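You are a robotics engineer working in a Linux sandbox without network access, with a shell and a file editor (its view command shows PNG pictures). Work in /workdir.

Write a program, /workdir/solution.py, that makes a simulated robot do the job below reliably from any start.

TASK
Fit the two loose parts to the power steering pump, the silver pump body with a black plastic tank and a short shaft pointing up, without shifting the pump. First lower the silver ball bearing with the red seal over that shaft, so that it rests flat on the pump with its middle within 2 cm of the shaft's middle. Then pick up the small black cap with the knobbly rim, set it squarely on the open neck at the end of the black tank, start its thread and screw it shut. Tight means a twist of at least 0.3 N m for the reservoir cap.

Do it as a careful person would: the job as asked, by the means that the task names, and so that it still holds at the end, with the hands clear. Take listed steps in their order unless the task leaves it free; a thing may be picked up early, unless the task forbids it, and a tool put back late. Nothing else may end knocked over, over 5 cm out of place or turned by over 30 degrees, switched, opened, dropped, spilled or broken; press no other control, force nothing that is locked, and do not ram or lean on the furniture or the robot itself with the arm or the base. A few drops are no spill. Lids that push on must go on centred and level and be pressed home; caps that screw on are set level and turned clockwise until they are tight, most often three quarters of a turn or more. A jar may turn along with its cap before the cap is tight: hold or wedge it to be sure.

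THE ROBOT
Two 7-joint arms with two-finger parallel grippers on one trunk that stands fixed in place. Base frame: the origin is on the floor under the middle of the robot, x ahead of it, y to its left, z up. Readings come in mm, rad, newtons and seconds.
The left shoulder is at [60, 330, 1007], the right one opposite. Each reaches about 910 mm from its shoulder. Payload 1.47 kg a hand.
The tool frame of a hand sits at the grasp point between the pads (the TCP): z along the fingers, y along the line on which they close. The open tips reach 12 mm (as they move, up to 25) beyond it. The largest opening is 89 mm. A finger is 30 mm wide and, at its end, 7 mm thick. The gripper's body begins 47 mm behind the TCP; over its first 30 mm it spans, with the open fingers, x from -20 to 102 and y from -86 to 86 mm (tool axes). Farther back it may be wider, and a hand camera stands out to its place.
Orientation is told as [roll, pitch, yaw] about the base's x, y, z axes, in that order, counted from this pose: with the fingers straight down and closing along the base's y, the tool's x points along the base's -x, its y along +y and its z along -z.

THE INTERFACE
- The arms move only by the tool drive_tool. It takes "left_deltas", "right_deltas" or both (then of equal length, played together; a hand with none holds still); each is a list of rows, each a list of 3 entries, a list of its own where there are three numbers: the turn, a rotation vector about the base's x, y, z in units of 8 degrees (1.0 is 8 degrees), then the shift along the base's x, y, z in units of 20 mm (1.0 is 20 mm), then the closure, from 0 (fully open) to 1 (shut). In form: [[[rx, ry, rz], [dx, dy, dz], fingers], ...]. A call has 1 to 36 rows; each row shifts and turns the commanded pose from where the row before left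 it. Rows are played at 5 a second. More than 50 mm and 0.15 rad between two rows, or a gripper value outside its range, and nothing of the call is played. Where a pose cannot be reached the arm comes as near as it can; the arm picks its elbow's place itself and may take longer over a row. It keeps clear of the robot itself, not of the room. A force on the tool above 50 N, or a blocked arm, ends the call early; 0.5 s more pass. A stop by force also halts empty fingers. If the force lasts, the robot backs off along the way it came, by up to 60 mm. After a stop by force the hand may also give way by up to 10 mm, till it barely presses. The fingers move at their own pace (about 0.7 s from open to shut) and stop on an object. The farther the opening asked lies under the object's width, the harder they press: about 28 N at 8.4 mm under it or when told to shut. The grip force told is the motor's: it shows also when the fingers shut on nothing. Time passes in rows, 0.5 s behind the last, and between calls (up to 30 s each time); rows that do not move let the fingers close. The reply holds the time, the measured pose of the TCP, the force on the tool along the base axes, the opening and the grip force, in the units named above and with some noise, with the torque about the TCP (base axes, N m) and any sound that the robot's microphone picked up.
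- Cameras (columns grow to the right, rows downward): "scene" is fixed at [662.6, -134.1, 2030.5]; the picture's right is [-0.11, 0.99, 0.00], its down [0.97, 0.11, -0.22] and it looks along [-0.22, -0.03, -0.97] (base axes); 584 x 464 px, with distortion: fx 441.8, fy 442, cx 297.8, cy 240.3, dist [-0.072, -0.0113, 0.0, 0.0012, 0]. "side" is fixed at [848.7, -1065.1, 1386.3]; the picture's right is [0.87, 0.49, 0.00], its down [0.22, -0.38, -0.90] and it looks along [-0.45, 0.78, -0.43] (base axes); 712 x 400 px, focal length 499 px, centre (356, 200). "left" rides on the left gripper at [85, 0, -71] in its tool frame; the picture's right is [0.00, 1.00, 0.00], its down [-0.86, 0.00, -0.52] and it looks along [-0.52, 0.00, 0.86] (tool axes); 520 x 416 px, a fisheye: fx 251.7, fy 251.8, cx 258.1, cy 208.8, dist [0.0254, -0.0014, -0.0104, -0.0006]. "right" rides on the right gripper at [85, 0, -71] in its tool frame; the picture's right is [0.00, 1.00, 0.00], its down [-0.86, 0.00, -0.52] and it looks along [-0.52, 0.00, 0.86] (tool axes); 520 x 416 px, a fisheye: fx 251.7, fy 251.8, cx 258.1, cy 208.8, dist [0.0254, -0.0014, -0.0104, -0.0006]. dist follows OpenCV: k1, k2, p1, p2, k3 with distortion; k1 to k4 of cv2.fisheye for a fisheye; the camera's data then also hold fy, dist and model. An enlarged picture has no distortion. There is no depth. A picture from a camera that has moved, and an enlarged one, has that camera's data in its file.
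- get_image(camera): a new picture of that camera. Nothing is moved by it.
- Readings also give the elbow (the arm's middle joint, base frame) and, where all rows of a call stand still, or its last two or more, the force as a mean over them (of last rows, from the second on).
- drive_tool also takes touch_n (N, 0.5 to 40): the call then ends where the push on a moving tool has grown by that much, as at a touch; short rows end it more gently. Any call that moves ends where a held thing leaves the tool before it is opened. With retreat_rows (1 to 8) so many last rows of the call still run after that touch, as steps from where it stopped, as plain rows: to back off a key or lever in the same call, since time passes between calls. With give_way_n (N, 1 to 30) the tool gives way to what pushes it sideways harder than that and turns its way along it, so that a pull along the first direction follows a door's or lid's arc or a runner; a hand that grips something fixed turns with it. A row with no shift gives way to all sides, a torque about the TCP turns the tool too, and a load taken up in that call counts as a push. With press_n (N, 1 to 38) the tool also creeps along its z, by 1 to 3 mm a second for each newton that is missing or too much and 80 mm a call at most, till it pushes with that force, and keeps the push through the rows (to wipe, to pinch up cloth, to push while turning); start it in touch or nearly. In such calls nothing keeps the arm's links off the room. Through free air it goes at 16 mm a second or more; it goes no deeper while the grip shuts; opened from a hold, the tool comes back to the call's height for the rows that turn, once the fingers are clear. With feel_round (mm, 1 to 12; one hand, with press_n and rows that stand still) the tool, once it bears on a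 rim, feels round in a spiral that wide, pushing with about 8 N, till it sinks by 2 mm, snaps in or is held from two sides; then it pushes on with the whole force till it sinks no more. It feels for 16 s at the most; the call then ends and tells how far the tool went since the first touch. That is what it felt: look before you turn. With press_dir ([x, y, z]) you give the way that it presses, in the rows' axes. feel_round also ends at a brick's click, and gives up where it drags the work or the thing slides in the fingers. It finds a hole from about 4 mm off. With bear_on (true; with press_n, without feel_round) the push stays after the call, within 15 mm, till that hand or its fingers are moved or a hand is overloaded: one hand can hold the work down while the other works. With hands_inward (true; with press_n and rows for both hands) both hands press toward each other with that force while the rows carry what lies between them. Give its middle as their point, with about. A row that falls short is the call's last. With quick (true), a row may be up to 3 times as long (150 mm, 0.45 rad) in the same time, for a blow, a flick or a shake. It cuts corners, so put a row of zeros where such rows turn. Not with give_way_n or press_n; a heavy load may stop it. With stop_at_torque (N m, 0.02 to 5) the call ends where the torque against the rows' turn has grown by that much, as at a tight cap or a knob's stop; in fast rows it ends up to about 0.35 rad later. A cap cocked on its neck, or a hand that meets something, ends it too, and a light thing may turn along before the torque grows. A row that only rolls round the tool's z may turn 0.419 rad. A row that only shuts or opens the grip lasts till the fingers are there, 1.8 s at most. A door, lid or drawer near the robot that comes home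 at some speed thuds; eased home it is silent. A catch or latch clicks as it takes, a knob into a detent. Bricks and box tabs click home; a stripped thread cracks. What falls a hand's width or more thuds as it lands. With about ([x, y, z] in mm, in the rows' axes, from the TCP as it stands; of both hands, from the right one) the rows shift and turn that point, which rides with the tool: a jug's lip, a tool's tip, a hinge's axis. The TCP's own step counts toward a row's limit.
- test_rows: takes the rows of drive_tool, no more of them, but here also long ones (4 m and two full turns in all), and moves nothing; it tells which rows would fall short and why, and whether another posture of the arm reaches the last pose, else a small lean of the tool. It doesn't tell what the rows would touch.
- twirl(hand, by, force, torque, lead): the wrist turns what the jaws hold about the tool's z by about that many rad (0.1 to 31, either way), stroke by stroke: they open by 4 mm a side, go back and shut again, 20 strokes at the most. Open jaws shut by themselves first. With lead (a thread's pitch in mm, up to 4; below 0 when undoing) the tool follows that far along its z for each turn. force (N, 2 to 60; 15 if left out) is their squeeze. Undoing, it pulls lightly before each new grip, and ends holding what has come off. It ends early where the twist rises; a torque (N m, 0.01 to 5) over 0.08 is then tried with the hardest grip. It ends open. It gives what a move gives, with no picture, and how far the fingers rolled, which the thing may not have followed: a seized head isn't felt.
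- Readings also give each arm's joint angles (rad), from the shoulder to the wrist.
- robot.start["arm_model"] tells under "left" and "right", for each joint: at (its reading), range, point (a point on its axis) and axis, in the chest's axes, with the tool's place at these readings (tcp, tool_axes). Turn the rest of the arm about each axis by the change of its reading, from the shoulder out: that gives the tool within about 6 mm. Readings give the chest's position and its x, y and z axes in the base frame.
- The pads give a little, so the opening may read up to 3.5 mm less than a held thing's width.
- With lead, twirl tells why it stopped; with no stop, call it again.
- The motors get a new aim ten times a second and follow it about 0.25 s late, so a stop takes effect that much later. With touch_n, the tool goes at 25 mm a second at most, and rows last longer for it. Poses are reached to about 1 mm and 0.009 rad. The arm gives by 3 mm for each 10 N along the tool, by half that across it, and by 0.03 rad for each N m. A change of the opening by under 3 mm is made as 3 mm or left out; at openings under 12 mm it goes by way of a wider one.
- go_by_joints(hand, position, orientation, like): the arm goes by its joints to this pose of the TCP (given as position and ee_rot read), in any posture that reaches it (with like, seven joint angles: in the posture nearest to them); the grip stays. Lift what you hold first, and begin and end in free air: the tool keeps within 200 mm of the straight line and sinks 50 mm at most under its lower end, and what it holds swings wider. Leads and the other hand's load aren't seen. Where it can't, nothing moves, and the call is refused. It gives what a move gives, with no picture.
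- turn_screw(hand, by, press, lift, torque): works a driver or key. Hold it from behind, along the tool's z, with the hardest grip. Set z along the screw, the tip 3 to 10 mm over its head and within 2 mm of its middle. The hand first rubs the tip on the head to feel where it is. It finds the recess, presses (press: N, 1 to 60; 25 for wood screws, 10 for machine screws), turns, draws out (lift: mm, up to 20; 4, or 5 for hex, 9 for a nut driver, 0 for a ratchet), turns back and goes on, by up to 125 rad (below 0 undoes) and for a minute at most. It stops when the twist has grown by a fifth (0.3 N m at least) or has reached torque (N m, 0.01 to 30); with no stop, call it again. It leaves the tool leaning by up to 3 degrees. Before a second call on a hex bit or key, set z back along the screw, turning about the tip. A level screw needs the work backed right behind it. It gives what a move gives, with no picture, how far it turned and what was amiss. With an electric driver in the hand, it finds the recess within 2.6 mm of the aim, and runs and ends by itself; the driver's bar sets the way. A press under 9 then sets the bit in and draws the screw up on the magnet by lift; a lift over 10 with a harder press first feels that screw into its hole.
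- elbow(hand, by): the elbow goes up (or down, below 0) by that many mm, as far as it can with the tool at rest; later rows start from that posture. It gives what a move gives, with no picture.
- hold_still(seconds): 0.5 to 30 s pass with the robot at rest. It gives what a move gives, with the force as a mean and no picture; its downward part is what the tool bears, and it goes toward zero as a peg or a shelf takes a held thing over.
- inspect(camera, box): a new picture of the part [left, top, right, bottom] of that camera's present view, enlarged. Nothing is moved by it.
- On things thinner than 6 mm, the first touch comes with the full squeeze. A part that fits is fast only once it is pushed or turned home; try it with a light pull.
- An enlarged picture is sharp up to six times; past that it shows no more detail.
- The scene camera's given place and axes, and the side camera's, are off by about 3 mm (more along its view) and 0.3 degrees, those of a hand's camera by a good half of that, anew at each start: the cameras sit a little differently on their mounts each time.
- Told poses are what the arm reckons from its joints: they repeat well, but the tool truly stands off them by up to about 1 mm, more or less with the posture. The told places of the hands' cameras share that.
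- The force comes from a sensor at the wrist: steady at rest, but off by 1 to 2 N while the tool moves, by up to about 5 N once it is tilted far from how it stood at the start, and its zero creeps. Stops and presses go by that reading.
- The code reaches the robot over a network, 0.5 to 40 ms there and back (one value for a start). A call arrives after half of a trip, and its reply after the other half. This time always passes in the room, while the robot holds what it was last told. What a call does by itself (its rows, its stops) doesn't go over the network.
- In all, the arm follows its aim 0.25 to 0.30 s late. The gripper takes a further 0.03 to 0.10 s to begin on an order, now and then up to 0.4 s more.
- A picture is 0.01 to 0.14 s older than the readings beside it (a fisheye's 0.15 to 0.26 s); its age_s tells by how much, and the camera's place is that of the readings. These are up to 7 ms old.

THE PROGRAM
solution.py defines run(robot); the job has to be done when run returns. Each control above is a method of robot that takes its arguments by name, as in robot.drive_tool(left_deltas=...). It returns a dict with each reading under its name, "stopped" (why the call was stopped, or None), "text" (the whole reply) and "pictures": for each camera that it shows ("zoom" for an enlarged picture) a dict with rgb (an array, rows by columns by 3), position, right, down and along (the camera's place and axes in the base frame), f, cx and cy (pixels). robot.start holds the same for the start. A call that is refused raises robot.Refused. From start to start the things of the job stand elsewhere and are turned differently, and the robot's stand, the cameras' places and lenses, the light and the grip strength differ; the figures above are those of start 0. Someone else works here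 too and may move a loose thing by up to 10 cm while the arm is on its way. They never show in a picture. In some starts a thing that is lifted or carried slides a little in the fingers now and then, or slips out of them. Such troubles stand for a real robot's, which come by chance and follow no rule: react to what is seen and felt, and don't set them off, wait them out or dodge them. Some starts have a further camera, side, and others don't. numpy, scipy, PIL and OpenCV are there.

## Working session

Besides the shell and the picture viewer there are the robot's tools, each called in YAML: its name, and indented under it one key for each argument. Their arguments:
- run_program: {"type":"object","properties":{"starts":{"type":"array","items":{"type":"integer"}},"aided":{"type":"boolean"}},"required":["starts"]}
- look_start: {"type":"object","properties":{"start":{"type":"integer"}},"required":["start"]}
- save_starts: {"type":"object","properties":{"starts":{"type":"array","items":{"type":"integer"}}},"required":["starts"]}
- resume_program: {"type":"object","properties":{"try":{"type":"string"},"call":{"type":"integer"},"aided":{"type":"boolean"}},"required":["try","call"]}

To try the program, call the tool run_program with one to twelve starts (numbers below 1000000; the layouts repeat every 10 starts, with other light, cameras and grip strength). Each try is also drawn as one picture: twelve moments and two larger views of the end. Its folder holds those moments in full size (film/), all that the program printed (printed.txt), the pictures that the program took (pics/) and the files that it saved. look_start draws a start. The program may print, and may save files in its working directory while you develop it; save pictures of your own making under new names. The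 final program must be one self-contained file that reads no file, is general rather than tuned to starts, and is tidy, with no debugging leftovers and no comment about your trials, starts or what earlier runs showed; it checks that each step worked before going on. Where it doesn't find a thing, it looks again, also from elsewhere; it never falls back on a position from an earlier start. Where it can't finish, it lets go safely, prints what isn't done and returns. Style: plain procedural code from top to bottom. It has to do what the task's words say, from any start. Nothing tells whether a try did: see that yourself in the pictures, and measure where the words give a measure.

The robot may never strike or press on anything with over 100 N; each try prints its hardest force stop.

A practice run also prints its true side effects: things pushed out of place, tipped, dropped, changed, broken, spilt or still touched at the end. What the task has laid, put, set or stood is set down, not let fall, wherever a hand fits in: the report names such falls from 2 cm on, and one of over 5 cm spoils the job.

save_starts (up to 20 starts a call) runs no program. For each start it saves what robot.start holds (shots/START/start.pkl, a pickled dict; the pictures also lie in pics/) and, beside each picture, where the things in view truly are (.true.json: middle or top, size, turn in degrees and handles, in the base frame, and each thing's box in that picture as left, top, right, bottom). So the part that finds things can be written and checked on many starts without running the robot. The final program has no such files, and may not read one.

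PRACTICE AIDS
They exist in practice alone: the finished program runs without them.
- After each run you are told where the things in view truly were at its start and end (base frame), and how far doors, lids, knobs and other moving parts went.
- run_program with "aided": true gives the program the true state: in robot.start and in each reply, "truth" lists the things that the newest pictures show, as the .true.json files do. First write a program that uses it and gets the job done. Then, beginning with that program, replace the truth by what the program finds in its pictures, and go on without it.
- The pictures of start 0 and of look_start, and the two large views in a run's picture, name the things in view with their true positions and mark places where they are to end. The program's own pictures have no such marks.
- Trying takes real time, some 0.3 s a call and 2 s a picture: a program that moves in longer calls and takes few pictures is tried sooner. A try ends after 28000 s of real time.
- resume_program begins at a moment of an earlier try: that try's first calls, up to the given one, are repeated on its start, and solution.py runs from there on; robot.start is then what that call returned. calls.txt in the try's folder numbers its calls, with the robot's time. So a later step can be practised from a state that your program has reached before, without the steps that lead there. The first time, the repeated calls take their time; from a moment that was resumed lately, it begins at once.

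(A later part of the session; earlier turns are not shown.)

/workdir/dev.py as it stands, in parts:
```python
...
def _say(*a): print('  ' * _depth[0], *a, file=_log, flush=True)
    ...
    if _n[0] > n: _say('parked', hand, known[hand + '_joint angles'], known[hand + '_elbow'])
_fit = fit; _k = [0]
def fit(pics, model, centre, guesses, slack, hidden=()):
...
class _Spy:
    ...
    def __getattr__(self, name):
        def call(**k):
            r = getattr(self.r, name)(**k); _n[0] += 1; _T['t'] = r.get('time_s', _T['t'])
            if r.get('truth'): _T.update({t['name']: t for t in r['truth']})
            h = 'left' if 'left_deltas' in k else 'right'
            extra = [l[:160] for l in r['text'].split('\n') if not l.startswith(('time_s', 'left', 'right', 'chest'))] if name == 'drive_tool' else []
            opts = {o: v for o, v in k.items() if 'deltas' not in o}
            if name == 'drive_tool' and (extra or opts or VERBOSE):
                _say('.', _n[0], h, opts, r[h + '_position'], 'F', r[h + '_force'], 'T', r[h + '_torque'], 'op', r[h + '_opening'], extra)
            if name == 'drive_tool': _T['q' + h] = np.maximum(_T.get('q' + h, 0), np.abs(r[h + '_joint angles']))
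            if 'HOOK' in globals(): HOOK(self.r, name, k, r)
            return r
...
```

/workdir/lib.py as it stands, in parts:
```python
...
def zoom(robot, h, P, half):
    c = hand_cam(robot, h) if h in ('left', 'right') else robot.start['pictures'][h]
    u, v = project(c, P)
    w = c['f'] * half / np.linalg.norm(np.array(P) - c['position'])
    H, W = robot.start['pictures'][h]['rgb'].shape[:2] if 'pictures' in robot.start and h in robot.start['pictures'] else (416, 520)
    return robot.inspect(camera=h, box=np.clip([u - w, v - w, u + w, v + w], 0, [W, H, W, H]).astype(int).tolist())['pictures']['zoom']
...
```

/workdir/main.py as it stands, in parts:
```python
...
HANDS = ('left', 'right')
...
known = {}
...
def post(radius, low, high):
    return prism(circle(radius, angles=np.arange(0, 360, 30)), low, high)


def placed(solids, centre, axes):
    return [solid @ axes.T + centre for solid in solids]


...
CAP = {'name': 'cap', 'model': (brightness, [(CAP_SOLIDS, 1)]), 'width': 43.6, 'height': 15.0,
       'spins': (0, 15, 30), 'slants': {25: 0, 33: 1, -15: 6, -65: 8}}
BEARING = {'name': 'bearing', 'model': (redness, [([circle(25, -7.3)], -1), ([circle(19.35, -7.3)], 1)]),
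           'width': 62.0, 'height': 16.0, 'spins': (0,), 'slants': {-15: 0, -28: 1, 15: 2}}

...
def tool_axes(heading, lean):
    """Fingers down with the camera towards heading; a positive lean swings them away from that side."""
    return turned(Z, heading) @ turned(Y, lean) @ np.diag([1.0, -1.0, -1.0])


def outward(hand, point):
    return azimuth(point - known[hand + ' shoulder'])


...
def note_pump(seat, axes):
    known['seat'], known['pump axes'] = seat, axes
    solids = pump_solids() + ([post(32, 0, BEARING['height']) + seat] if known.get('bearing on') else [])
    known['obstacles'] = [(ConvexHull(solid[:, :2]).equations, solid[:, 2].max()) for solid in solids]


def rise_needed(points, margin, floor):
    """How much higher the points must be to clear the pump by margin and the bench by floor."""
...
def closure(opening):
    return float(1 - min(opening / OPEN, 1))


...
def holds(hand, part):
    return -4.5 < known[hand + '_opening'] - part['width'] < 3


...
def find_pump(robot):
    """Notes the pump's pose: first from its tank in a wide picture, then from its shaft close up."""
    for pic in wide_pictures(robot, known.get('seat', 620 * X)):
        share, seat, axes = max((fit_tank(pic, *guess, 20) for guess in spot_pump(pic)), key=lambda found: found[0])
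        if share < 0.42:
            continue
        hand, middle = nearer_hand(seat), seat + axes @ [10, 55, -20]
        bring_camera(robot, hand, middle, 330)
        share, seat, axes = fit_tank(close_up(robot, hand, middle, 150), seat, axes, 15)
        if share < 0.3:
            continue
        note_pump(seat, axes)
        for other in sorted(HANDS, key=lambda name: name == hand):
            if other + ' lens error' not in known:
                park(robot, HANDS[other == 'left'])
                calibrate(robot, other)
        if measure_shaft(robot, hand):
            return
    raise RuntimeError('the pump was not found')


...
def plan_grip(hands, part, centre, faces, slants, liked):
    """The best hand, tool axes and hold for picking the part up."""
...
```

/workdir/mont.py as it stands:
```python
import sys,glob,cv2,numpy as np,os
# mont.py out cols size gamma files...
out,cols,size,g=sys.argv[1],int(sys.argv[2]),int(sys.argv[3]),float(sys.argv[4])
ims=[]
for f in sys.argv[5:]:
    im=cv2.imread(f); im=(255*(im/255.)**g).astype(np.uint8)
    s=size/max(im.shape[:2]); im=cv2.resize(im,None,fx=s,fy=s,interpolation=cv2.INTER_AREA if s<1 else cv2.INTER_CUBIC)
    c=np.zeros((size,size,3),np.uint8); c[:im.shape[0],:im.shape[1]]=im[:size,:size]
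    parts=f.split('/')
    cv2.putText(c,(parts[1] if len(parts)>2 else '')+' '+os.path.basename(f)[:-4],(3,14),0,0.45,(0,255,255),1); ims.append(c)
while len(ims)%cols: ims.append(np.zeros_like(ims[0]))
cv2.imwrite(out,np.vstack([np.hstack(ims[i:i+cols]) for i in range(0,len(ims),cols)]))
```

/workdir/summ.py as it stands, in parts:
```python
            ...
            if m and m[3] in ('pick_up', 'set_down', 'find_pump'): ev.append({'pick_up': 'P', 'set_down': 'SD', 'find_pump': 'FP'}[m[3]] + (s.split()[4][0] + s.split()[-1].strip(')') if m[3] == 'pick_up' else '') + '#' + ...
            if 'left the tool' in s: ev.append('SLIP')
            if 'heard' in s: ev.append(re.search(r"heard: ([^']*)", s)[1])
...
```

run_program:
  starts: [41,42,43,44,45,46,47,48,49]

```text
start 41: the program ran to its end; ended at 167 s after 110 calls; force stops 0; side effects: none; picture: runs/034_start41/film.png
truly, at the start (base frame, mm): sealed ball bearing middle [595.0, -276.0, 868.0], turned -139.0 degrees; power steering pump middle [696.0, -6.0, 900.0], turned 0.0 degrees; pump shaft middle [674.0, -73.0, 953.0], turned to 0.0 degrees (shut 0.0, open 360.0)
truly, at the end (base frame, mm): sealed ball bearing middle [675.0, -72.0, 948.0], turned -137.0 degrees; power steering pump middle [696.0, -6.0, 900.0], turned 0.0 degrees
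truly, parts that move: pump shaft turns from 0 (shut) to 360 (open) degrees: 0 at the start, 0 to 0 on the way, -0 at the end
Done: the bearing rests on the pump round the shaft, and the cap is tight.

start 42: the program ran to its end; ended at 187 s after 123 calls; force stops 0; side effects: none; picture: runs/034_start42/film.png
truly, at the start (base frame, mm): sealed ball bearing middle [565.0, -406.0, 868.0], turned -110.0 degrees; power steering pump middle [646.0, -6.0, 900.0], turned 0.0 degrees; pump shaft middle [624.0, -73.0, 953.0], turned to 0.0 degrees (shut 0.0, open 360.0); reservoir cap middle [570.0, 270.0, 867.0], turned -90.0 degrees
truly, at the end (base frame, mm): sealed ball bearing middle [625.0, -72.0, 948.0], turned -115.0 degrees; power steering pump middle [646.0, -6.0, 900.0], turned 0.0 degrees; reservoir cap middle [600.0, 108.0, 904.0], turned -180.0 degrees; pump shaft middle [624.0, -72.0, 953.0], turned to -0.0 degrees (shut 0.0, open 360.0)
truly, parts that move: pump shaft turns from 0 (shut) to 360 (open) degrees: 0 at the start, 0 to 0 on the way, -0 at the end
Done: the bearing rests on the pump round the shaft, and the cap is tight.

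start 43: the program ran to its end; ended at 183 s after 119 calls; force stops 0; side effects: none; picture: runs/034_start43/film.png
truly, at the start (base frame, mm): sealed ball bearing middle [586.0, -156.0, 868.0], turned -81.0 degrees; power steering pump middle [696.0, 44.0, 900.0], turned 0.0 degrees; pump shaft middle [674.0, -23.0, 953.0], turned to 0.0 degrees (shut 0.0, open 360.0)
truly, at the end (base frame, mm): sealed ball bearing middle [675.0, -22.0, 948.0], turned -86.0 degrees; power steering pump middle [696.0, 44.0, 900.0], turned 0.0 degrees; reservoir cap middle [650.0, 158.0, 904.0], turned 180.0 degrees
truly, parts that move: pump shaft turns from 0 (shut) to 360 (open) degrees: 0 at the start, 0 to 0 on the way, -0 at the end
Done: the bearing rests on the pump round the shaft, and the cap is tight.

start 44: the program ran to its end; ended at 178 s after 114 calls; force stops 0; side effects: none; picture: runs/034_start44/film.png
truly, at the start (base frame, mm): sealed ball bearing middle [711.0, -177.0, 868.0], turned 26.0 degrees; power steering pump middle [696.0, -6.0, 900.0], turned 0.0 degrees; reservoir cap middle [620.0, 270.0, 867.0], turned -90.0 degrees; pump shaft middle [674.0, -73.0, 953.0], turned to 0.0 degrees (shut 0.0, open 360.0)
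truly, at the end (base frame, mm): sealed ball bearing middle [675.0, -73.0, 948.0], turned 17.0 degrees; power steering pump middle [696.0, -6.0, 900.0], turned 0.0 degrees
truly, parts that move: pump shaft turns from 0 (shut) to 360 (open) degrees: 0 at the start, 0 to 0 on the way, -0 at the end
Done: the bearing rests on the pump round the shaft, and the cap is tight.

start 45: the program ran to its end; ended at 165 s after 113 calls; force stops 0; side effects: none; picture: runs/034_start45/film.png
truly, at the start (base frame, mm): sealed ball bearing middle [568.0, -381.0, 868.0], turned 77.0 degrees; power steering pump middle [646.0, -56.0, 900.0], turned 0.0 degrees; reservoir cap middle [570.0, 220.0, 867.0], turned -90.0 degrees; pump shaft middle [624.0, -123.0, 953.0], turned to 0.0 degrees (shut 0.0, open 360.0)
truly, at the end (base frame, mm): sealed ball bearing middle [625.0, -122.0, 948.0], turned 70.0 degrees; power steering pump middle [646.0, -56.0, 900.0], turned 0.0 degrees; pump shaft middle [624.0, -122.0, 953.0], turned to 0.0 degrees (shut 0.0, open 360.0)
truly, parts that move: pump shaft turns from 0 (shut) to 360 (open) degrees: 0 at the start, 0 to 0 on the way, 0 at the end
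Done: the bearing rests on the pump round the shaft, and the cap is tight.

start 46: the program ran to its end; ended at 275 s after 191 calls; force stops 0; side effects: none; picture: runs/034_start46/film.png
truly, at the start (base frame, mm): sealed ball bearing middle [578.0, -420.0, 868.0], turned 93.0 degrees; power steering pump middle [646.0, -6.0, 900.0], turned 0.0 degrees; pump shaft middle [624.0, -73.0, 953.0], turned to 0.0 degrees (shut 0.0, open 360.0); reservoir cap middle [570.0, 270.0, 867.0], turned -90.0 degrees
truly, at the end (base frame, mm): sealed ball bearing middle [625.0, -73.0, 948.0], turned 103.0 degrees; power steering pump middle [646.0, -6.0, 900.0], turned 0.0 degrees; reservoir cap middle [600.0, 108.0, 904.0], turned 180.0 degrees; pump shaft middle [624.0, -72.0, 953.0], turned to -0.0 degrees (shut 0.0, open 360.0)
truly, parts that move: pump shaft turns from 0 (shut) to 360 (open) degrees: 0 at the start, 0 to 0 on the way, -0 at the end
Done: the bearing rests on the pump round the shaft, and the cap is tight.

start 47: the program ran to its end; ended at 180 s after 119 calls; force stops 0; side effects: none; picture: runs/034_start47/film.png
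truly, at the start (base frame, mm): sealed ball bearing middle [676.0, -363.0, 868.0], turned 103.0 degrees; power steering pump middle [646.0, -56.0, 900.0], turned 0.0 degrees; pump shaft middle [624.0, -123.0, 953.0], turned to 0.0 degrees (shut 0.0, open 360.0); reservoir cap middle [570.0, 220.0, 867.0], turned -90.0 degrees
truly, at the end (base frame, mm): sealed ball bearing middle [625.0, -122.0, 948.0], turned 109.0 degrees; power steering pump middle [646.0, -56.0, 900.0], turned 0.0 degrees; pump shaft middle [624.0, -122.0, 953.0], turned to -0.0 degrees (shut 0.0, open 360.0)
truly, parts that move: pump shaft turns from 0 (shut) to 360 (open) degrees: 0 at the start, 0 to 0 on the way, -0 at the end
Done: the bearing rests on the pump round the shaft, and the cap is tight.

start 48: the program ran to its end; ended at 181 s after 122 calls; force stops 0; side effects: none; picture: runs/034_start48/film.png
truly, at the start (base frame, mm): sealed ball bearing middle [572.0, -429.0, 868.0], turned -110.0 degrees; power steering pump middle [696.0, -6.0, 900.0], turned 0.0 degrees; pump shaft middle [674.0, -73.0, 953.0], turned to 0.0 degrees (shut 0.0, open 360.0); reservoir cap middle [620.0, 270.0, 867.0], turned -90.0 degrees
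truly, at the end (base frame, mm): sealed ball bearing middle [675.0, -72.0, 948.0], turned -99.0 degrees; power steering pump middle [696.0, -6.0, 900.0], turned 0.0 degrees
truly, parts that move: pump shaft turns from 0 (shut) to 360 (open) degrees: 0 at the start, 0 to 0 on the way, -0 at the end
Done: the bearing rests on the pump round the shaft, and the cap is tight.

start 49: the program ran to its end; ended at 181 s after 112 calls; force stops 0; side effects: none; picture: runs/034_start49/film.png
truly, at the start (base frame, mm): sealed ball bearing middle [713.0, -416.0, 868.0], turned -170.0 degrees; power steering pump middle [746.0, -6.0, 900.0], turned 0.0 degrees; pump shaft middle [724.0, -73.0, 953.0], turned to 0.0 degrees (shut 0.0, open 360.0)
truly, at the end (base frame, mm): sealed ball bearing middle [724.0, -72.0, 948.0], turned -168.0 degrees; power steering pump middle [746.0, -6.0, 900.0], turned 0.0 degrees
truly, parts that move: pump shaft turns from 0 (shut) to 360 (open) degrees: 0 at the start, 0 to 0 on the way, -0 at the end
Done: the bearing rests on the pump round the shaft, and the cap is tight.
```

```bash
cd /workdir && python summ.py '03[3-9]' '04*'
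```

```text
033_start40 FP#0 Pb-15#23 Pc25#56 started tw27:0.62 | low [0.47, 0.48, 0.6] Done
034_start41 FP#0 Pb-15#23 Pc25#56 started tw27:0.67 | low [0.46, 0.53, 0.53] Done
034_start42 FP#0 Pb-15#23 !pick_up Pb-15#32 Pc25#65 started tw31:0.75 | low [0.01, 0.49, 0.58] Done
034_start43 FP#0 Pb-15#23 !pick_up Pb-15#32 Pc25#65 started tw27:0.70 | low [0.05, 0.49, 0.59] Done
034_start44 FP#0 Pb-15#23 Pc25#56 started tw31:0.68 | low [0.48, 0.59, 0.61] Done
034_start45 FP#0 Pb-15#23 Pc25#56 started tw30:0.68 | low [0.34, 0.61, 0.62] Done
034_start46 FP#0 Pb-15#23 SLIP !bearing_is_on FP#36 Pb-15#49 SLIP !bearing_is_on FP#62 Pb-15#75 SLIP !bearing_is_on FP#88 Pb-15#101 Pc25#134 started tw30:0.66 | low [0.03, 0.03, 0.03] Done
034_start47 FP#0 Pb-15#23 !pick_up Pb-15#32 Pc25#65 started tw27:0.79 | low [0.01, 0.53, 0.59] Done
034_start48 FP#0 Pb-15#23 !pick_up Pb-15#32 Pc25#65 started tw30:0.74 | low [0.02, 0.47, 0.58] Done
034_start49 FP#0 Pb-15#23 Pc25#56 started tw29:0.61 | low [0.46, 0.59, 0.63] Done
```

```bash
cd /workdir && cat > lastfit.sh <<'EOF'
#!/bin/bash
fs=""; for d in "$@"; do fs="$fs $(ls $d/pics/*zoom.png | tail -1)"; done
python mont.py v/m1.png 5 240 0.6 $fs
EOF
chmod +x lastfit.sh && ./lastfit.sh runs/033_* runs/034_* && grep -h "^ *\. " runs/034_start46/log.txt | cut -c1-200 | head -12; for d in runs/033_* runs/034_*; do grep -h "fit01\|touch_n': 6\|stop_at_torque" $d/log.txt | cut -c1-135; done
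```

```text
   . 28 right {'touch_n': 5} [577.2, -419.2, 886.0] F [0.1, 0.0, 0.2] T [-0.01, 0.01, 0.01] op 76.8 []
   . 33 right {} [607.4, -185.7, 971.7] F [0.0, 0.5, -0.2] T [-0.07, -0.01, -0.01] op 0.0 ['stopped in row 13 (right hand): the held thing left the tool; the commanded pose is now the measured one']
   . 54 right {'touch_n': 5} [590.3, -224.5, 885.7] F [0.2, 0.3, 0.0] T [-0.02, 0.03, 0.01] op 76.8 []
   . 59 right {} [602.0, -166.6, 943.5] F [0.2, 0.1, -0.4] T [0.01, 0.02, 0.01] op 24.4 ['stopped in row 4 (right hand): the held thing left the tool; the commanded pose is now the measured one']
   . 80 right {'touch_n': 5} [594.0, -213.0, 884.5] F [0.2, -0.1, 0.1] T [0.02, 0.04, 0.03] op 77.6 []
   . 85 right {} [607.9, -143.4, 971.7] F [0.0, 0.2, 0.5] T [-0.03, 0.03, 0.01] op 0.0 ['stopped in row 5 (right hand): the held thing left the tool; the commanded pose is now the measured one']
   . 106 right {'touch_n': 5} [603.2, -156.9, 885.4] F [0.3, -0.1, 0.1] T [0.02, 0.07, 0.02] op 76.8 []
   . 115 right {'touch_n': 4} [624.1, -72.1, 965.4] F [-0.2, 0.0, -1.7] T [0.01, -0.01, 0.01] op 62.0 ["stopped in row 11 (right hand): the force on the tool changed by as much as was asked; the comma
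   . 127 right {'touch_n': 3} [671.4, 4.2, 961.8] F [0.3, 0.0, 0.5] T [-0.02, 0.03, 0.01] op 0.0 ["stopped in row 8 (right hand): the force on the tool changed by as much as was asked; the commanded p
   . 128 right {'press_n': 20, 'press_dir': [0, 0, -1], 'bear_on': True} [671.5, 4.4, 961.8] F [-6.8, -4.7, 19.9] T [-0.22, 0.45, 0.03] op 0.0 []
   . 139 left {'touch_n': 5} [571.2, 265.4, 888.9] F [-0.9, -0.3, 0.1] T [0.03, -0.13, -0.05] op 58.8 []
   . 147 left {'touch_n': 6} [602.3, 129.8, 908.8] F [-3.7, 5.6, -1.2] T [-0.25, -0.04, 0.11] op 43.2 []
   fit01 0.47 [ 675.1 -122.8  939.9] moved [ -1.9   7.7 -22.3] [0.0, 0.0, 1.0] 0.1s
   . 69 left {'touch_n': 6} [650.1, 77.4, 907.3] F [-1.6, 4.3, 2.7] T [0.04, -0.07, 0.11] op 43.5 []
   . 70 left {'stop_at_torque': 0.3} [647.6, 76.6, 907.6] F [2.1, 2.4, 2.3] T [0.01, -0.01, -0.02] op 43.5 []
   fit01 0.46 [675.3 -72.3 939.9] moved [ 2.7  5.9 -7.5] [-0.0, 0.0, 1.0] 0.1s
   . 69 left {'touch_n': 6} [651.5, 128.8, 907.7] F [-1.8, 4.2, 0.8] T [0.04, -0.05, -0.25] op 43.5 []
   . 70 left {'stop_at_torque': 0.3} [648.5, 128.2, 907.7] F [1.7, 1.5, 1.5] T [0.15, 0.04, -0.09] op 43.5 []
   fit01 0.49 [624.2 -73.1 940.8] moved [-3.6  5.5 -8.5] [0.0, 0.0, 1.0] 0.1s
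   . 78 left {'touch_n': 6} [601.8, 129.1, 908.1] F [1.8, 0.0, -1.4] T [0.04, -0.02, 0.06] op 43.5 ["stopped in row 4 (left hand): the 
   . 79 left {'stop_at_torque': 0.3} [597.3, 128.5, 907.8] F [1.3, -1.6, 2.7] T [0.02, 0.02, 0.02] op 43.5 []
   fit01 0.49 [675.8 -22.9 936.6] moved [ 0.8 -2.  -8.5] [0.0, 0.0, 1.0] 0.1s
   . 78 left {'touch_n': 6} [653.0, 181.3, 909.3] F [1.5, 0.1, -3.1] T [-0.08, 0.02, 0.0] op 44.1 ["stopped in row 4 (left hand): the f
   . 79 left {'stop_at_torque': 0.3} [649.2, 181.3, 909.4] F [-0.9, -1.3, -6.7] T [0.03, 0.0, 0.0] op 44.1 []
   fit01 0.48 [676.1 -76.  935.2] moved [  0.9   1.7 -13.9] [0.0, 0.0, 1.0] 0.2s
   . 69 left {'touch_n': 6} [652.3, 130.8, 908.8] F [-1.1, 4.4, -0.2] T [-0.1, 0.04, -0.16] op 43.5 []
   . 70 left {'stop_at_torque': 0.3} [648.7, 130.3, 909.1] F [0.7, 2.3, -0.6] T [-0.01, 0.1, -0.16] op 43.5 []
   fit01 0.34 [ 625.9 -126.5  949.1] moved [  0.8   1.5 -33.9] [0.0, 0.0, 1.0] 0.1s
   . 69 left {'touch_n': 6} [602.6, 81.7, 909.4] F [-1.1, 3.7, 3.0] T [0.13, -0.06, 0.05] op 43.2 []
   . 70 left {'stop_at_torque': 0.3} [598.3, 81.4, 909.6] F [-3.7, 3.1, 4.3] T [0.22, 0.06, 0.05] op 43.2 []
   fit01 0.44 [625.6 -71.3 938.8] moved [-0.3  5.5  2. ] [-0.0, 0.0, 1.0] 0.1s
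   . 147 left {'touch_n': 6} [602.3, 129.8, 908.8] F [-3.7, 5.6, -1.2] T [-0.25, -0.04, 0.11] op 43.2 []
   . 148 left {'stop_at_torque': 0.3} [598.1, 129.2, 908.9] F [-1.8, 3.9, -1.4] T [-0.25, -0.06, 0.04] op 43.2 []
   fit01 0.53 [ 625.3 -121.4  938. ] moved [ -3.9   3.1 -28.8] [0.0, -0.0, 1.0] 0.2s
   . 78 left {'touch_n': 6} [602.3, 81.5, 908.0] F [-2.2, 3.9, -0.4] T [0.06, 0.07, -0.03] op 43.9 []
   . 79 left {'stop_at_torque': 0.3} [598.9, 81.0, 907.9] F [1.1, 3.0, -1.2] T [-0.02, 0.13, -0.16] op 43.7 []
   fit01 0.47 [672.  -71.6 936.4] moved [  1.8   1.3 -20. ] [0.0, 0.0, 1.0] 0.1s
   . 78 left {'touch_n': 6} [652.4, 130.2, 909.7] F [-2.9, 2.5, -0.9] T [-0.18, 0.04, -0.01] op 43.2 []
   . 79 left {'stop_at_torque': 0.3} [648.1, 129.8, 909.4] F [2.6, 0.1, -2.0] T [-0.14, -0.04, -0.03] op 43.2 []
   fit01 0.46 [724.1 -71.1 940.6] moved [-0.6  4.9 -9.2] [0.0, 0.0, 1.0] 0.1s
   . 69 left {'touch_n': 6} [701.8, 130.4, 909.6] F [-0.7, 3.7, 2.0] T [0.1, -0.11, -0.14] op 43.2 []
   . 70 left {'stop_at_torque': 0.3} [697.1, 130.2, 909.5] F [-0.5, 2.7, -0.1] T [0.05, -0.03, -0.06] op 43.2 []
```

View /workdir/v/m1.png

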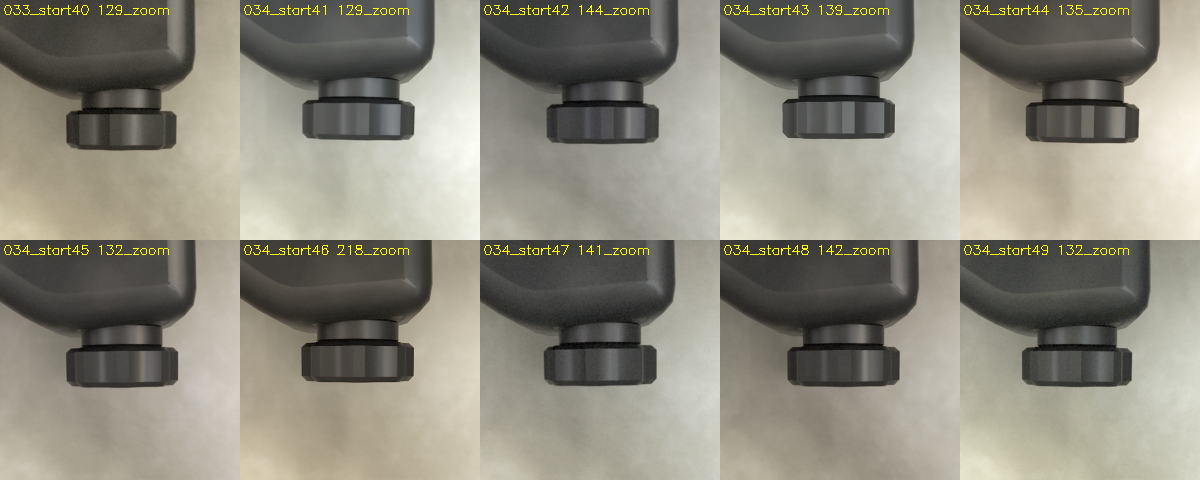

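```bash
cd /workdir && cat > t11.py <<'EOF'
import sys
from main import *
known['left shoulder'] = np.array([60., 330, 1007]); known['right shoulder'] = np.array([60., -330, 1007])
def cover(part, seat, rim=None, step=20):
    known['bearing on'] = part is CAP
    note_pump(np.array(seat, float), np.eye(3))
    rows = []
    xs = np.arange(-150, 151, step); ys = np.arange(-160, 141, step) if part is BEARING else np.arange(40, 381, step)
    for x in xs:
        line = ''
        for y in ys:
            z = 860 + (part['height'] / 2 if rim is None else part['width'] / 2)
            c = np.array([seat[0] + x, seat[1] + y, z]); ax = tool_axes(0, 0) if rim is None else tool_axes(rim, 90)
            disc = placed([post(part['width'] / 2 - 2, -7, 7)], c, ax)[0]
            if rise_needed(np.vstack([disc, c]), 0, -50) > 0: line += '#'; continue
            try:
                if part is BEARING: h, a, hold = plan_grip(HANDS, part, c, [ax[:, 2]], part['slants'], lambda hand: tool_axes(outward(hand, known['seat']), 0))
                else: h, a, hold = plan_grip(['left'], part, c, [ax[:, 2], -ax[:, 2]], part['slants'], lambda _: tool_axes(-90, 0))
                line += ('.' if h == 'right' else ',') if part is BEARING else {25: '.', 33: ':', -15: 'o', -65: 'x'}[hold[1]]
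            except RuntimeError: line += '?'
        rows.append(line)
    return rows
A = cover(BEARING, (674, -73, 940)); B = cover(CAP, (674, -73, 940)); C = cover(CAP, (724, -73, 940)); D = cover(CAP, (674, -73, 940), 90); E = cover(CAP, (674, -73, 940), 0)
for r in zip(A, B, C, D, E): print(*r, sep='  |  ')
EOF
timeout 570 python t11.py
```

```text
.,,,,,,,,,,,,,,,  |  ..................  |  ..................  |  ..................  |  ..................
.,,,,,,,,,,,,.,,  |  ..................  |  ..................  |  ..................  |  ..................
..,,,,,,,.,,,,..  |  ..................  |  ..................  |  ??x???............  |  ..................
.....,..,......,  |  ::...oo...........  |  .:...oo...........  |  ??????............  |  ..................
......,###?#.###  |  xx##?ooo..........  |  xx##?ooo..........  |  ??##???...........  |  ...:..............
......##########  |  #?######..........  |  #?######..........  |  #?#####...........  |  ??######..........
.....###########  |  ########..........  |  ########..........  |  #######...........  |  ########?.........
.....###########  |  ########..........  |  ########..........  |  #######...........  |  ########???.......
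.....###########  |  ########..........  |  ########..........  |  #######...........  |  ########???.......
.....###########  |  #######o..........  |  #######?..........  |  #######...........  |  #######????.......
......##########  |  ######?...........  |  ######?x:.........  |  ######?...........  |  ######?????.......
......##########  |  ######?...........  |  ######?x:::.......  |  ######..........:x  |  #####??????.......
......#########?  |  ####??x:..........  |  ####??xxxxxx...:::  |  ####?........xxx??  |  ####??????:.......
......??#?###???  |  ??????x...........  |  ???????xxxxx:::::x  |  ??????????????????  |  ??????????........
.......?????????  |  ?????xxxx::.......  |  ??????xxxxxxxxxxxx  |  ??????????????????  |  ??????????........
..........??????  |  ????xxxxxxx:::.:::  |  ?????xxxxxxxxxxxxx  |  ??????????????????  |  ??????????........
```

```bash
cd /workdir && python - <<'EOF'
s = open('main.py').read()
s = s.replace("'slants': {-15: 0, -28: 1, 15: 2}}", "'slants': {-15: 0, -28: 1, 15: 2, -45: 3}}")
s = s.replace("""        if share < 0.3:
            continue
        note_pump(seat, axes)""", """        if share < 0.2:
            continue
        note_pump(seat, axes)""")
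open('main.py', 'w').write(s)
d = open('dev.py').read()
d = d.replace("""            r = getattr(self.r, name)(**k); _n[0] += 1""", """            if 'BEFORE' in globals(): BEFORE(self.r, name, k)
            r = getattr(self.r, name)(**k); _n[0] += 1""")
d = d.replace("_fit = fit;", """_find_part = find_part
def find_part(robot, part, *a):
    try: return _find_part(robot, part, *a)
    finally:
        t = _T.get('reservoir cap' if part is CAP else 'sealed ball bearing')
        if t: _say('TRUE', {k: v for k, v in t.items() if k not in ('name', 'box', 'handles')})
_fit = fit;""")
open('dev.py', 'w').write(d)
EOF
cat > drops.py <<'EOF'

DROPS = {'bearing': 2, 'cap': 2}; _rng = []
def BEFORE(robot, name, k):
    if not _rng: _rng.append(np.random.default_rng(int(abs(robot.start['left_position'][0]) * 10) + SEED))
    if name != 'drive_tool' or len(k) > 1: return
    h = 'left' if 'left_deltas' in k else 'right'; rows = k[h + '_deltas']
    for part in (BEARING, CAP):
        if holds(h, part) and known[h + '_grip_force'] > 10 and rows[0][2] == 1 and len(rows) >= 6 and DROPS[part['name']] > 0:
            DROPS[part['name']] -= 1
            rows = [list(r) for r in rows[:32]] + [[[0, 0, 0], [0, 0, 0], 1.0] for _ in range(4)]
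            n = len(rows) - 4
            i = int(_rng[0].integers(max(n - 7, 0) if part is BEARING else 0, n + 1))
            rows[i][2] = rows[i + 1][2] = closure(part['width'] + 14)
            k[h + '_deltas'] = rows[:i + 4]; _say('DROP', part['name'], i, n)
SEED = 0
EOF
sed -i "s/            if 'left the tool' in s: ev.append('SLIP')/            if 'left the tool' in s: ev.append('SLIP')\n            if s.startswith('DROP'): ev.append('DROP')/" summ.py
cat main.py dev.py drops.py > solution.py
```

```text
(no output)
```

run_program:
  starts: [11,14,15,19]
  aided: true

```text
start 11: the program ran to its end; ended at 829 s after 511 calls; force stops 0; side effects: none; picture: runs/035_start11/film.png
truly, at the start (base frame, mm): sealed ball bearing middle [595.0, -276.0, 868.0], turned -139.0 degrees; power steering pump middle [696.0, -6.0, 900.0], turned 0.0 degrees; pump shaft middle [674.0, -73.0, 953.0], turned to 0.0 degrees (shut 0.0, open 360.0); reservoir cap middle [620.0, 270.0, 867.0], turned -90.0 degrees
truly, at the end (base frame, mm): sealed ball bearing middle [675.0, -71.0, 948.0], turned -99.0 degrees; power steering pump middle [696.0, -6.0, 900.0], turned 0.0 degrees
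truly, parts that move: pump shaft turns from 0 (shut) to 360 (open) degrees: 0 at the start, 0 to 0 on the way, -0 at the end; degreaser spray bottle trigger turns from 0 (shut) to 20 (open) degrees: -0 at the start, -0 to -0 on the way, -0 at the end
Stopped: the pump was not found
Not done: the cap is not screwed shut.

start 14: the program ran to its end; ended at 428 s after 272 calls; force stops 0; side effects: none; picture: runs/035_start14/film.png
truly, at the start (base frame, mm): sealed ball bearing middle [711.0, -177.0, 868.0], turned 26.0 degrees; power steering pump middle [696.0, -6.0, 900.0], turned 0.0 degrees; pump shaft middle [674.0, -73.0, 953.0], turned to 0.0 degrees (shut 0.0, open 360.0); reservoir cap middle [620.0, 270.0, 867.0], turned -90.0 degrees
truly, at the end (base frame, mm): sealed ball bearing middle [674.0, -73.0, 948.0], turned 11.0 degrees; power steering pump middle [696.0, -6.0, 900.0], turned 0.0 degrees
truly, parts that move: pump shaft turns from 0 (shut) to 360 (open) degrees: 0 at the start, 0 to 0 on the way, -0 at the end
Done: the bearing rests on the pump round the shaft, and the cap is tight.

start 15: the program ran to its end; ended at 145 s after 91 calls; force stops 0; side effects: none; picture: runs/035_start15/film.png
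truly, at the start (base frame, mm): sealed ball bearing middle [568.0, -381.0, 868.0], turned 77.0 degrees; power steering pump middle [646.0, -56.0, 900.0], turned 0.0 degrees; pump shaft middle [624.0, -123.0, 953.0], turned to 0.0 degrees (shut 0.0, open 360.0); reservoir cap middle [570.0, 220.0, 867.0], turned -90.0 degrees
truly, at the end (base frame, mm): sealed ball bearing middle [616.0, -178.0, 891.0], turned 59.0 degrees; power steering pump middle [646.0, -56.0, 900.0], turned 0.0 degrees; reservoir cap middle [570.0, 220.0, 867.0], turned -90.0 degrees; pump shaft middle [624.0, -122.0, 953.0], turned to -0.0 degrees (shut 0.0, open 360.0)
truly, parts that move: pump shaft turns from 0 (shut) to 360 (open) degrees: 0 at the start, 0 to 0 on the way, -0 at the end; degreaser spray bottle trigger turns from 0 (shut) to 20 (open) degrees: -0 at the start, -0 to -0 on the way, -0 at the end
Stopped: the bearing was not found
Not done: the bearing is not on the shaft; the cap is not screwed shut.

start 19: the program ran to its end; ended at 562 s after 344 calls; force stops 0; side effects: none; picture: runs/035_start19/film.png
truly, at the start (base frame, mm): sealed ball bearing middle [713.0, -416.0, 868.0], turned -170.0 degrees; power steering pump middle [746.0, -6.0, 900.0], turned 0.0 degrees; reservoir cap middle [670.0, 270.0, 867.0], turned -90.0 degrees; pump shaft middle [724.0, -73.0, 953.0], turned to 0.0 degrees (shut 0.0, open 360.0)
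truly, at the end (base frame, mm): sealed ball bearing middle [724.0, -71.0, 948.0], turned -154.0 degrees; power steering pump middle [746.0, -6.0, 900.0], turned 0.0 degrees
truly, parts that move: pump shaft turns from 0 (shut) to 360 (open) degrees: 0 at the start, 0 to 0 on the way, -0 at the end
Stopped: the pump was not found
Not done: the cap is not screwed shut.
```

```bash
cd /workdir && python summ.py '035'
```

```text
035_start11 FP#0 Pb-15#22 DROP !bearing_is_on FP#35 Pb-15#49 DROP !bearing_is_on FP#62 Pb-15#75 Pc25#108 DROP slipped Pc25#134 DROP slipped Pc25#162 !pick_up Pc25#194 !pick_up Pc25#226 !pick_up Pc25#258 !pick_up Pc25#296 !pick_up Pc25#322 !pick_up Pc25#354 !pick_up Pc25#392 !pick_up Pc25#430 !pick_up FP#456 | low [0.03, 0.03, 0.03] Stop
035_start14 FP#0 Pb-15#23 SLIP !pick_up Pb-15#37 SLIP !pick_up Pb-15#51 DROP SLIP !bearing_is_on FP#64 Pb-15#78 DROP SLIP !bearing_is_on FP#91 Pb-15#104 SLIP !bearing_is_on FP#117 Pb15#130 Pc25#163 DROP slipped Pc25#189 DROP slipped Pc25#215 started tw29:0.66 | low [0.02, 0.04, 0.04] Done
035_start15 FP#0 Pb-15#23 DROP !bearing_is_on FP#36 Pb-15#55 SHORT !pick_up | low [0.03, 0.05, 0.06] Stop
035_start19 FP#0 Pb-15#23 !pick_up Pb-15#32 SLIP !pick_up Pb-15#46 DROP SLIP !bearing_is_on FP#59 Pb-15#72 SLIP !pick_up Pb-15#86 DROP Pc25#113 DROP slipped Pc25#139 !pick_up Pc25#177 !pick_up Pc25#215 !pick_up Pc25#253 DROP slipped FP#288 | low [0.03, 0.04, 0.04] Stop
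```

```bash
cd /workdir && f() { grep -v "^ *\. \|parked" $1/log.txt | cut -c1-170; }; f runs/035_start15 | sed -n '24,70p'; echo ======; grep "^ *\. " runs/035_start15/log.txt | tail -3 | cut -c1-330
```

```text
   fit08 0.03 [ 634.9 -120.6  958.2] moved [10.4  2.5 11.3] [-0.04, -0.03, -1.0] 0.1s
  bearing_is_on -> False
 62s #36 find_pump
   fit09 0.47 [ 625.4 -123.6  939.3] moved [  3.4   7.  -11.4] [0.0, 0.0, 1.0] 0.1s
   fit10 0.83 [ 624.7 -123.1  938.9] moved [-0.6  0.5 -0.4] [-0.0, 0.0, 1.0] 0.1s
 75s #44 find_part bearing [ 568.3 -381.8  867.2]
    spot_bearing -> ()
    spot_bearing -> ([ 618.  -171.   866.9])
   81s #49 examine right bearing [ 618.  -171.   866.9]
     fit11 0.06 [ 606.6 -197.2  863. ] moved [-11.4 -26.2  -3.8] [0.0, 0.0, -1.0] 0.1s
     fit12 0.60 [ 617.  -178.3  892. ] moved [10.4 19.  29. ] [0.18, 0.91, -0.37] 0.9s
    examine -> ([ 617.  -178.3  892. ], [0.18, 0.91, -0.37])
  find_part -> ([ 617.  -178.3  892. ], [0.18, 0.91, -0.37])
 TRUE {'centre': [616.0, -178.0, 891.0], 'size': [62.0, 62.0, 16.0], 'yaw': 59.0, 'tilt': 68, 'foot_top_z': [856.0, 927.0]}
  plan_grip -> (right, [0.19, 0.97, -0.12], ([-3.2  0.  16.8], -15))
 87s #55 pick_up right bearing [ 617.  -178.3  892. ] [0.18, 0.91, -0.37] [0.19, 0.97, -0.12] ([-3.2  0.  16.8], -15)
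   fit13 0.59 [ 616.8 -177.8  892.4] moved [-0.2  0.4  0.4] [0.18, 0.91, -0.37] 0.1s
  pick_up -> False
 94s #60 find_part bearing [ 617.  -178.3  892. ]
    spot_bearing -> ()
    spot_bearing -> ()
    spot_bearing -> ()
    spot_bearing -> ()
    spot_bearing -> ([ 615.  -165.   866.9])
   126s #78 examine right bearing [ 615.  -165.   866.9]
     fit14 0.05 [ 619.5 -200.   868.5] moved [  4.5 -35.    1.7] [0.0, 0.0, -1.0] 0.1s
     fit15 0.19 [ 616.7 -180.1  888.2] moved [-2.8 19.9 19.7] [0.18, 0.87, -0.46] 1.0s
    spot_bearing -> ()
    spot_bearing -> ()
 TRUE {'centre': [616.0, -178.0, 891.0], 'size': [62.0, 62.0, 16.0], 'yaw': 59.0, 'tilt': 68, 'foot_top_z': [856.0, 927.0]}
 lens [2.3 0.1 1.3] [ 1.2 -1.7  0. ] qmax [0.2 0.7 0.3 2.1 0.5 1.6 1.7] [1.9 1.8 1.6 2.7 0.7 1.7 2.1]
======
   . 86 right {} [349.8, -330.0, 1176.6] F [0.3, -0.2, -0.5] T [0.04, 0.04, -0.01] op 88.8 ['hardest press of base, trunk or arm so far: 56 N', 'stops so far: 1']
   . 87 left {} [572.7, 440.1, 1139.6] F [0.2, 0.9, 0.1] T [-0.12, 0.04, -0.04] op 88.8 ['hardest press of base, trunk or arm so far: 56 N', 'stops so far: 1']
   . 90 left {} [350.6, 330.9, 1176.3] F [0.1, 0.9, -0.8] T [-0.13, 0.01, 0.0] op 88.8 ['hardest press of base, trunk or arm so far: 56 N', 'stops so far: 1']
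```

```bash
cd /workdir && f() { grep -v "^ *\. \|parked" $1/log.txt | cut -c1-150; }; f runs/035_start11 | awk '/#14[0-9] find_part|#13[0-9] start_thr/{p=1} p' | head -44; echo ...; f runs/035_start11 | tail -22
```

```text
 250s #144 find_part cap [650.9 151.7 902.9] left
    spot_cap -> ([272.7 654.9 866.9], [659.8 125.7 866.9])
   265s #150 examine left cap [659.8 125.7 866.9]
     fit29 0.96 [664.7 120.1 867.2] moved [ 4.9 -5.6  0.3] [0.0, 0.0, -1.0] 0.1s
    examine -> ([664.7 120.1 867.2], [0.0, 0.0, -1.0])
  find_part -> ([664.7 120.1 867.2], [0.0, 0.0, -1.0])
 TRUE {'centre': [665.0, 120.0, 867.0], 'size': [44.0, 44.0, 15.0], 'yaw': -157.0, 'tilt': 0, 'foot_top_z': [860.0, 875.0]}
  plan_grip -> (left, [-0.11, -0.41, -0.91], ([ 6.1  0.  21. ], 25))
 269s #153 steady_pump right
  steady_pump -> True
 279s #156 measure_neck left
   fit30 0.41 [650.1  99.3 904.1] moved [-0.3 -0.6  1.2] [-0.02, -1.0, -0.0] 0.1s
  measure_neck -> ([650.1  99.3 904.1], [-0. -1. -0.])
 286s #162 pick_up left cap [664.7 120.1 867.2] [0.0, 0.0, -1.0] [-0.11, -0.41, -0.91] ([ 6.1  0.  21. ], 25)
  pick_up -> False
 290s #163 find_part cap [664.7 120.1 867.2] left
    spot_cap -> ([502.4 361.8 866.9], [609.7 168.8 866.9])
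   297s #167 examine left cap [609.7 168.8 866.9]
     fit31 0.16 [655.2 127.7 866.7] moved [ 45.5 -41.2  -0.2] [0.0, 0.0, -1.0] 0.1s
     fit32 0.12 [653.8 131.7 865.7] moved [ 44.1 -37.1 -15.2] [0.08, -0.98, 0.16] 1.1s
   303s #173 examine left cap [502.4 361.8 866.9]
     fit33 0.09 [503.3 391.2 869.6] moved [ 0.9 29.4  2.7] [-0.0, 0.0, -1.0] 0.1s
     fit34 0.39 [515.3 378.4 842.7] moved [ 12.9  16.6 -38.1] [-1.0, 0.01, -0.08] 1.3s
    spot_cap -> ([ 306.7 -275.2  866.9], [ 315.9 -132.1  866.9], [328.2 128.6 866.9], [499.6   1.1 866.9], [666.2 120.8 866.9])
   316s #182 examine left cap [666.2 120.8 866.9]
     fit35 0.94 [664.8 120.2 867.2] moved [-1.4 -0.6  0.3] [-0.0, -0.0, -1.0] 0.2s
    examine -> ([664.8 120.2 867.2], [-0.0, -0.0, -1.0])
  find_part -> ([664.8 120.2 867.2], [-0.0, -0.0, -1.0])
 TRUE {'centre': [665.0, 120.0, 867.0], 'size': [44.0, 44.0, 15.0], 'yaw': -157.0, 'tilt': 0, 'foot_top_z': [860.0, 875.0]}
  plan_grip -> (left, [-0.11, -0.41, -0.91], ([ 6.1  0.  21. ], 25))
 319s #185 steady_pump right
  steady_pump -> True
 328s #188 measure_neck left
   fit36 0.46 [650.   99.3 904. ] moved [-0.4 -0.6  1.1] [-0.01, -1.0, -0.0] 0.1s
  measure_neck -> ([650.   99.3 904. ], [-0. -1. -0.])
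 336s #194 pick_up left cap [664.8 120.2 867.2] [-0.0, -0.0, -1.0] [-0.11, -0.41, -0.91] ([ 6.1  0.  21. ], 25)
  pick_up -> False
 340s #195 find_part cap [664.8 120.2 867.2] left
    spot_cap -> ([497.5 304.7 866.9], [771.5 197.3 866.9])
   347s #199 examine left cap [771.5 197.3 866.9]
     fit37 0.09 [806.7 211.4 858. ] moved [35.2 14.1 -8.9] [0.0, -0.0, -1.0] 0.1s
     fit38 0.14 [815.4 215.3 846.9] moved [ 43.9  17.9 -33.9] [-1.0, -0.03, 0.09] 1.0s
   352s #205 examine left cap [497.5 304.7 866.9]
     fit39 0.10 [503.7 347.7 860.5] moved [ 6.2 42.9 -6.4] [-0.0, 0.0, -1.0] 0.1s
...
  plan_grip -> (left, [-0.12, -0.41, -0.91], ([ 6.1  0.  21. ], 25))
 721s #447 steady_pump right
  steady_pump -> True
 731s #450 measure_neck left
   fit86 0.40 [650.7  99.6 903.8] moved [ 0.2 -0.3  0.9] [-0.02, -1.0, -0.0] 0.1s
 739s #456 find_pump
   fit87 0.46 [675.2 -72.9 939.3] moved [5.5 2.1 1.1] [0.0, 0.0, 1.0] 0.1s
   fit88 0.35 [674.5 -72.7 939.9] moved [-0.8  0.2  0.6] [-0.0, 0.0, 1.0] 0.1s
   fit89 0.46 [676.6 -73.1 938.4] moved [-0.3 -1.   1.1] [0.0, 0.0, 1.0] 0.2s
   fit90 0.34 [674.2 -72.5 940. ] moved [-2.4  0.6  1.6] [-0.0, -0.0, 1.0] 0.1s
   fit91 0.50 [676.5 -72.9 938.3] moved [-2.8 -0.8  0.6] [0.0, 0.0, 1.0] 0.1s
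   fit92 0.34 [674.4 -72.7 939.9] moved [-2.1  0.2  1.6] [-0.0, -0.0, 1.0] 0.1s
   fit93 0.47 [676.7 -73.1 938.1] moved [ 2.4 -1.3 -3.8] [0.0, 0.0, 1.0] 0.1s
   fit94 0.34 [674.2 -72.9 939.9] moved [-2.5  0.2  1.8] [-0.0, -0.0, 1.0] 0.1s
   fit95 0.20 [ 852.1 -271.3  801.2] moved [ 0.1 -1.3  1.2] [0.0, -0.0, 1.0] 0.0s
   fit96 0.41 [ 798.1   77.  1006.6] moved [-23.9  -7.    6.6] [0.0, -0.0, 1.0] 0.0s
   fit97 0.42 [ 785.2   65.4 1002.4] moved [-36.8 -12.6   2.4] [0.0, -0.0, 1.0] 0.0s
   fit98 0.24 [ 854.4 -274.   801.1] moved [-3.6  2.   1.1] [0.0, -0.0, 1.0] 0.1s
   fit99 0.31 [ 726.2 -414.9  802.5] moved [ 0.2 -0.9  2.5] [0.0, -0.0, 1.0] 0.0s
   fit100 0.37 [ 674.3 -499.1  757.2] moved [-9.7  4.9  7.2] [0.0, -0.0, 1.0] 0.0s
   fit101 0.06 [ 772.4   33.  1001.3] moved [-12.7 -32.4  -1.1] [0.0, -0.0, 1.0] 0.1s
 lens [ 0.9 -0.1 -2.1] [ 5.  -0.8 -3.5] qmax [2.8 1.1 2.8 3.2 1.7 2.1 2.1] [1.5 0.9 1.1 2.3 0.7 1.7 1.9]
```

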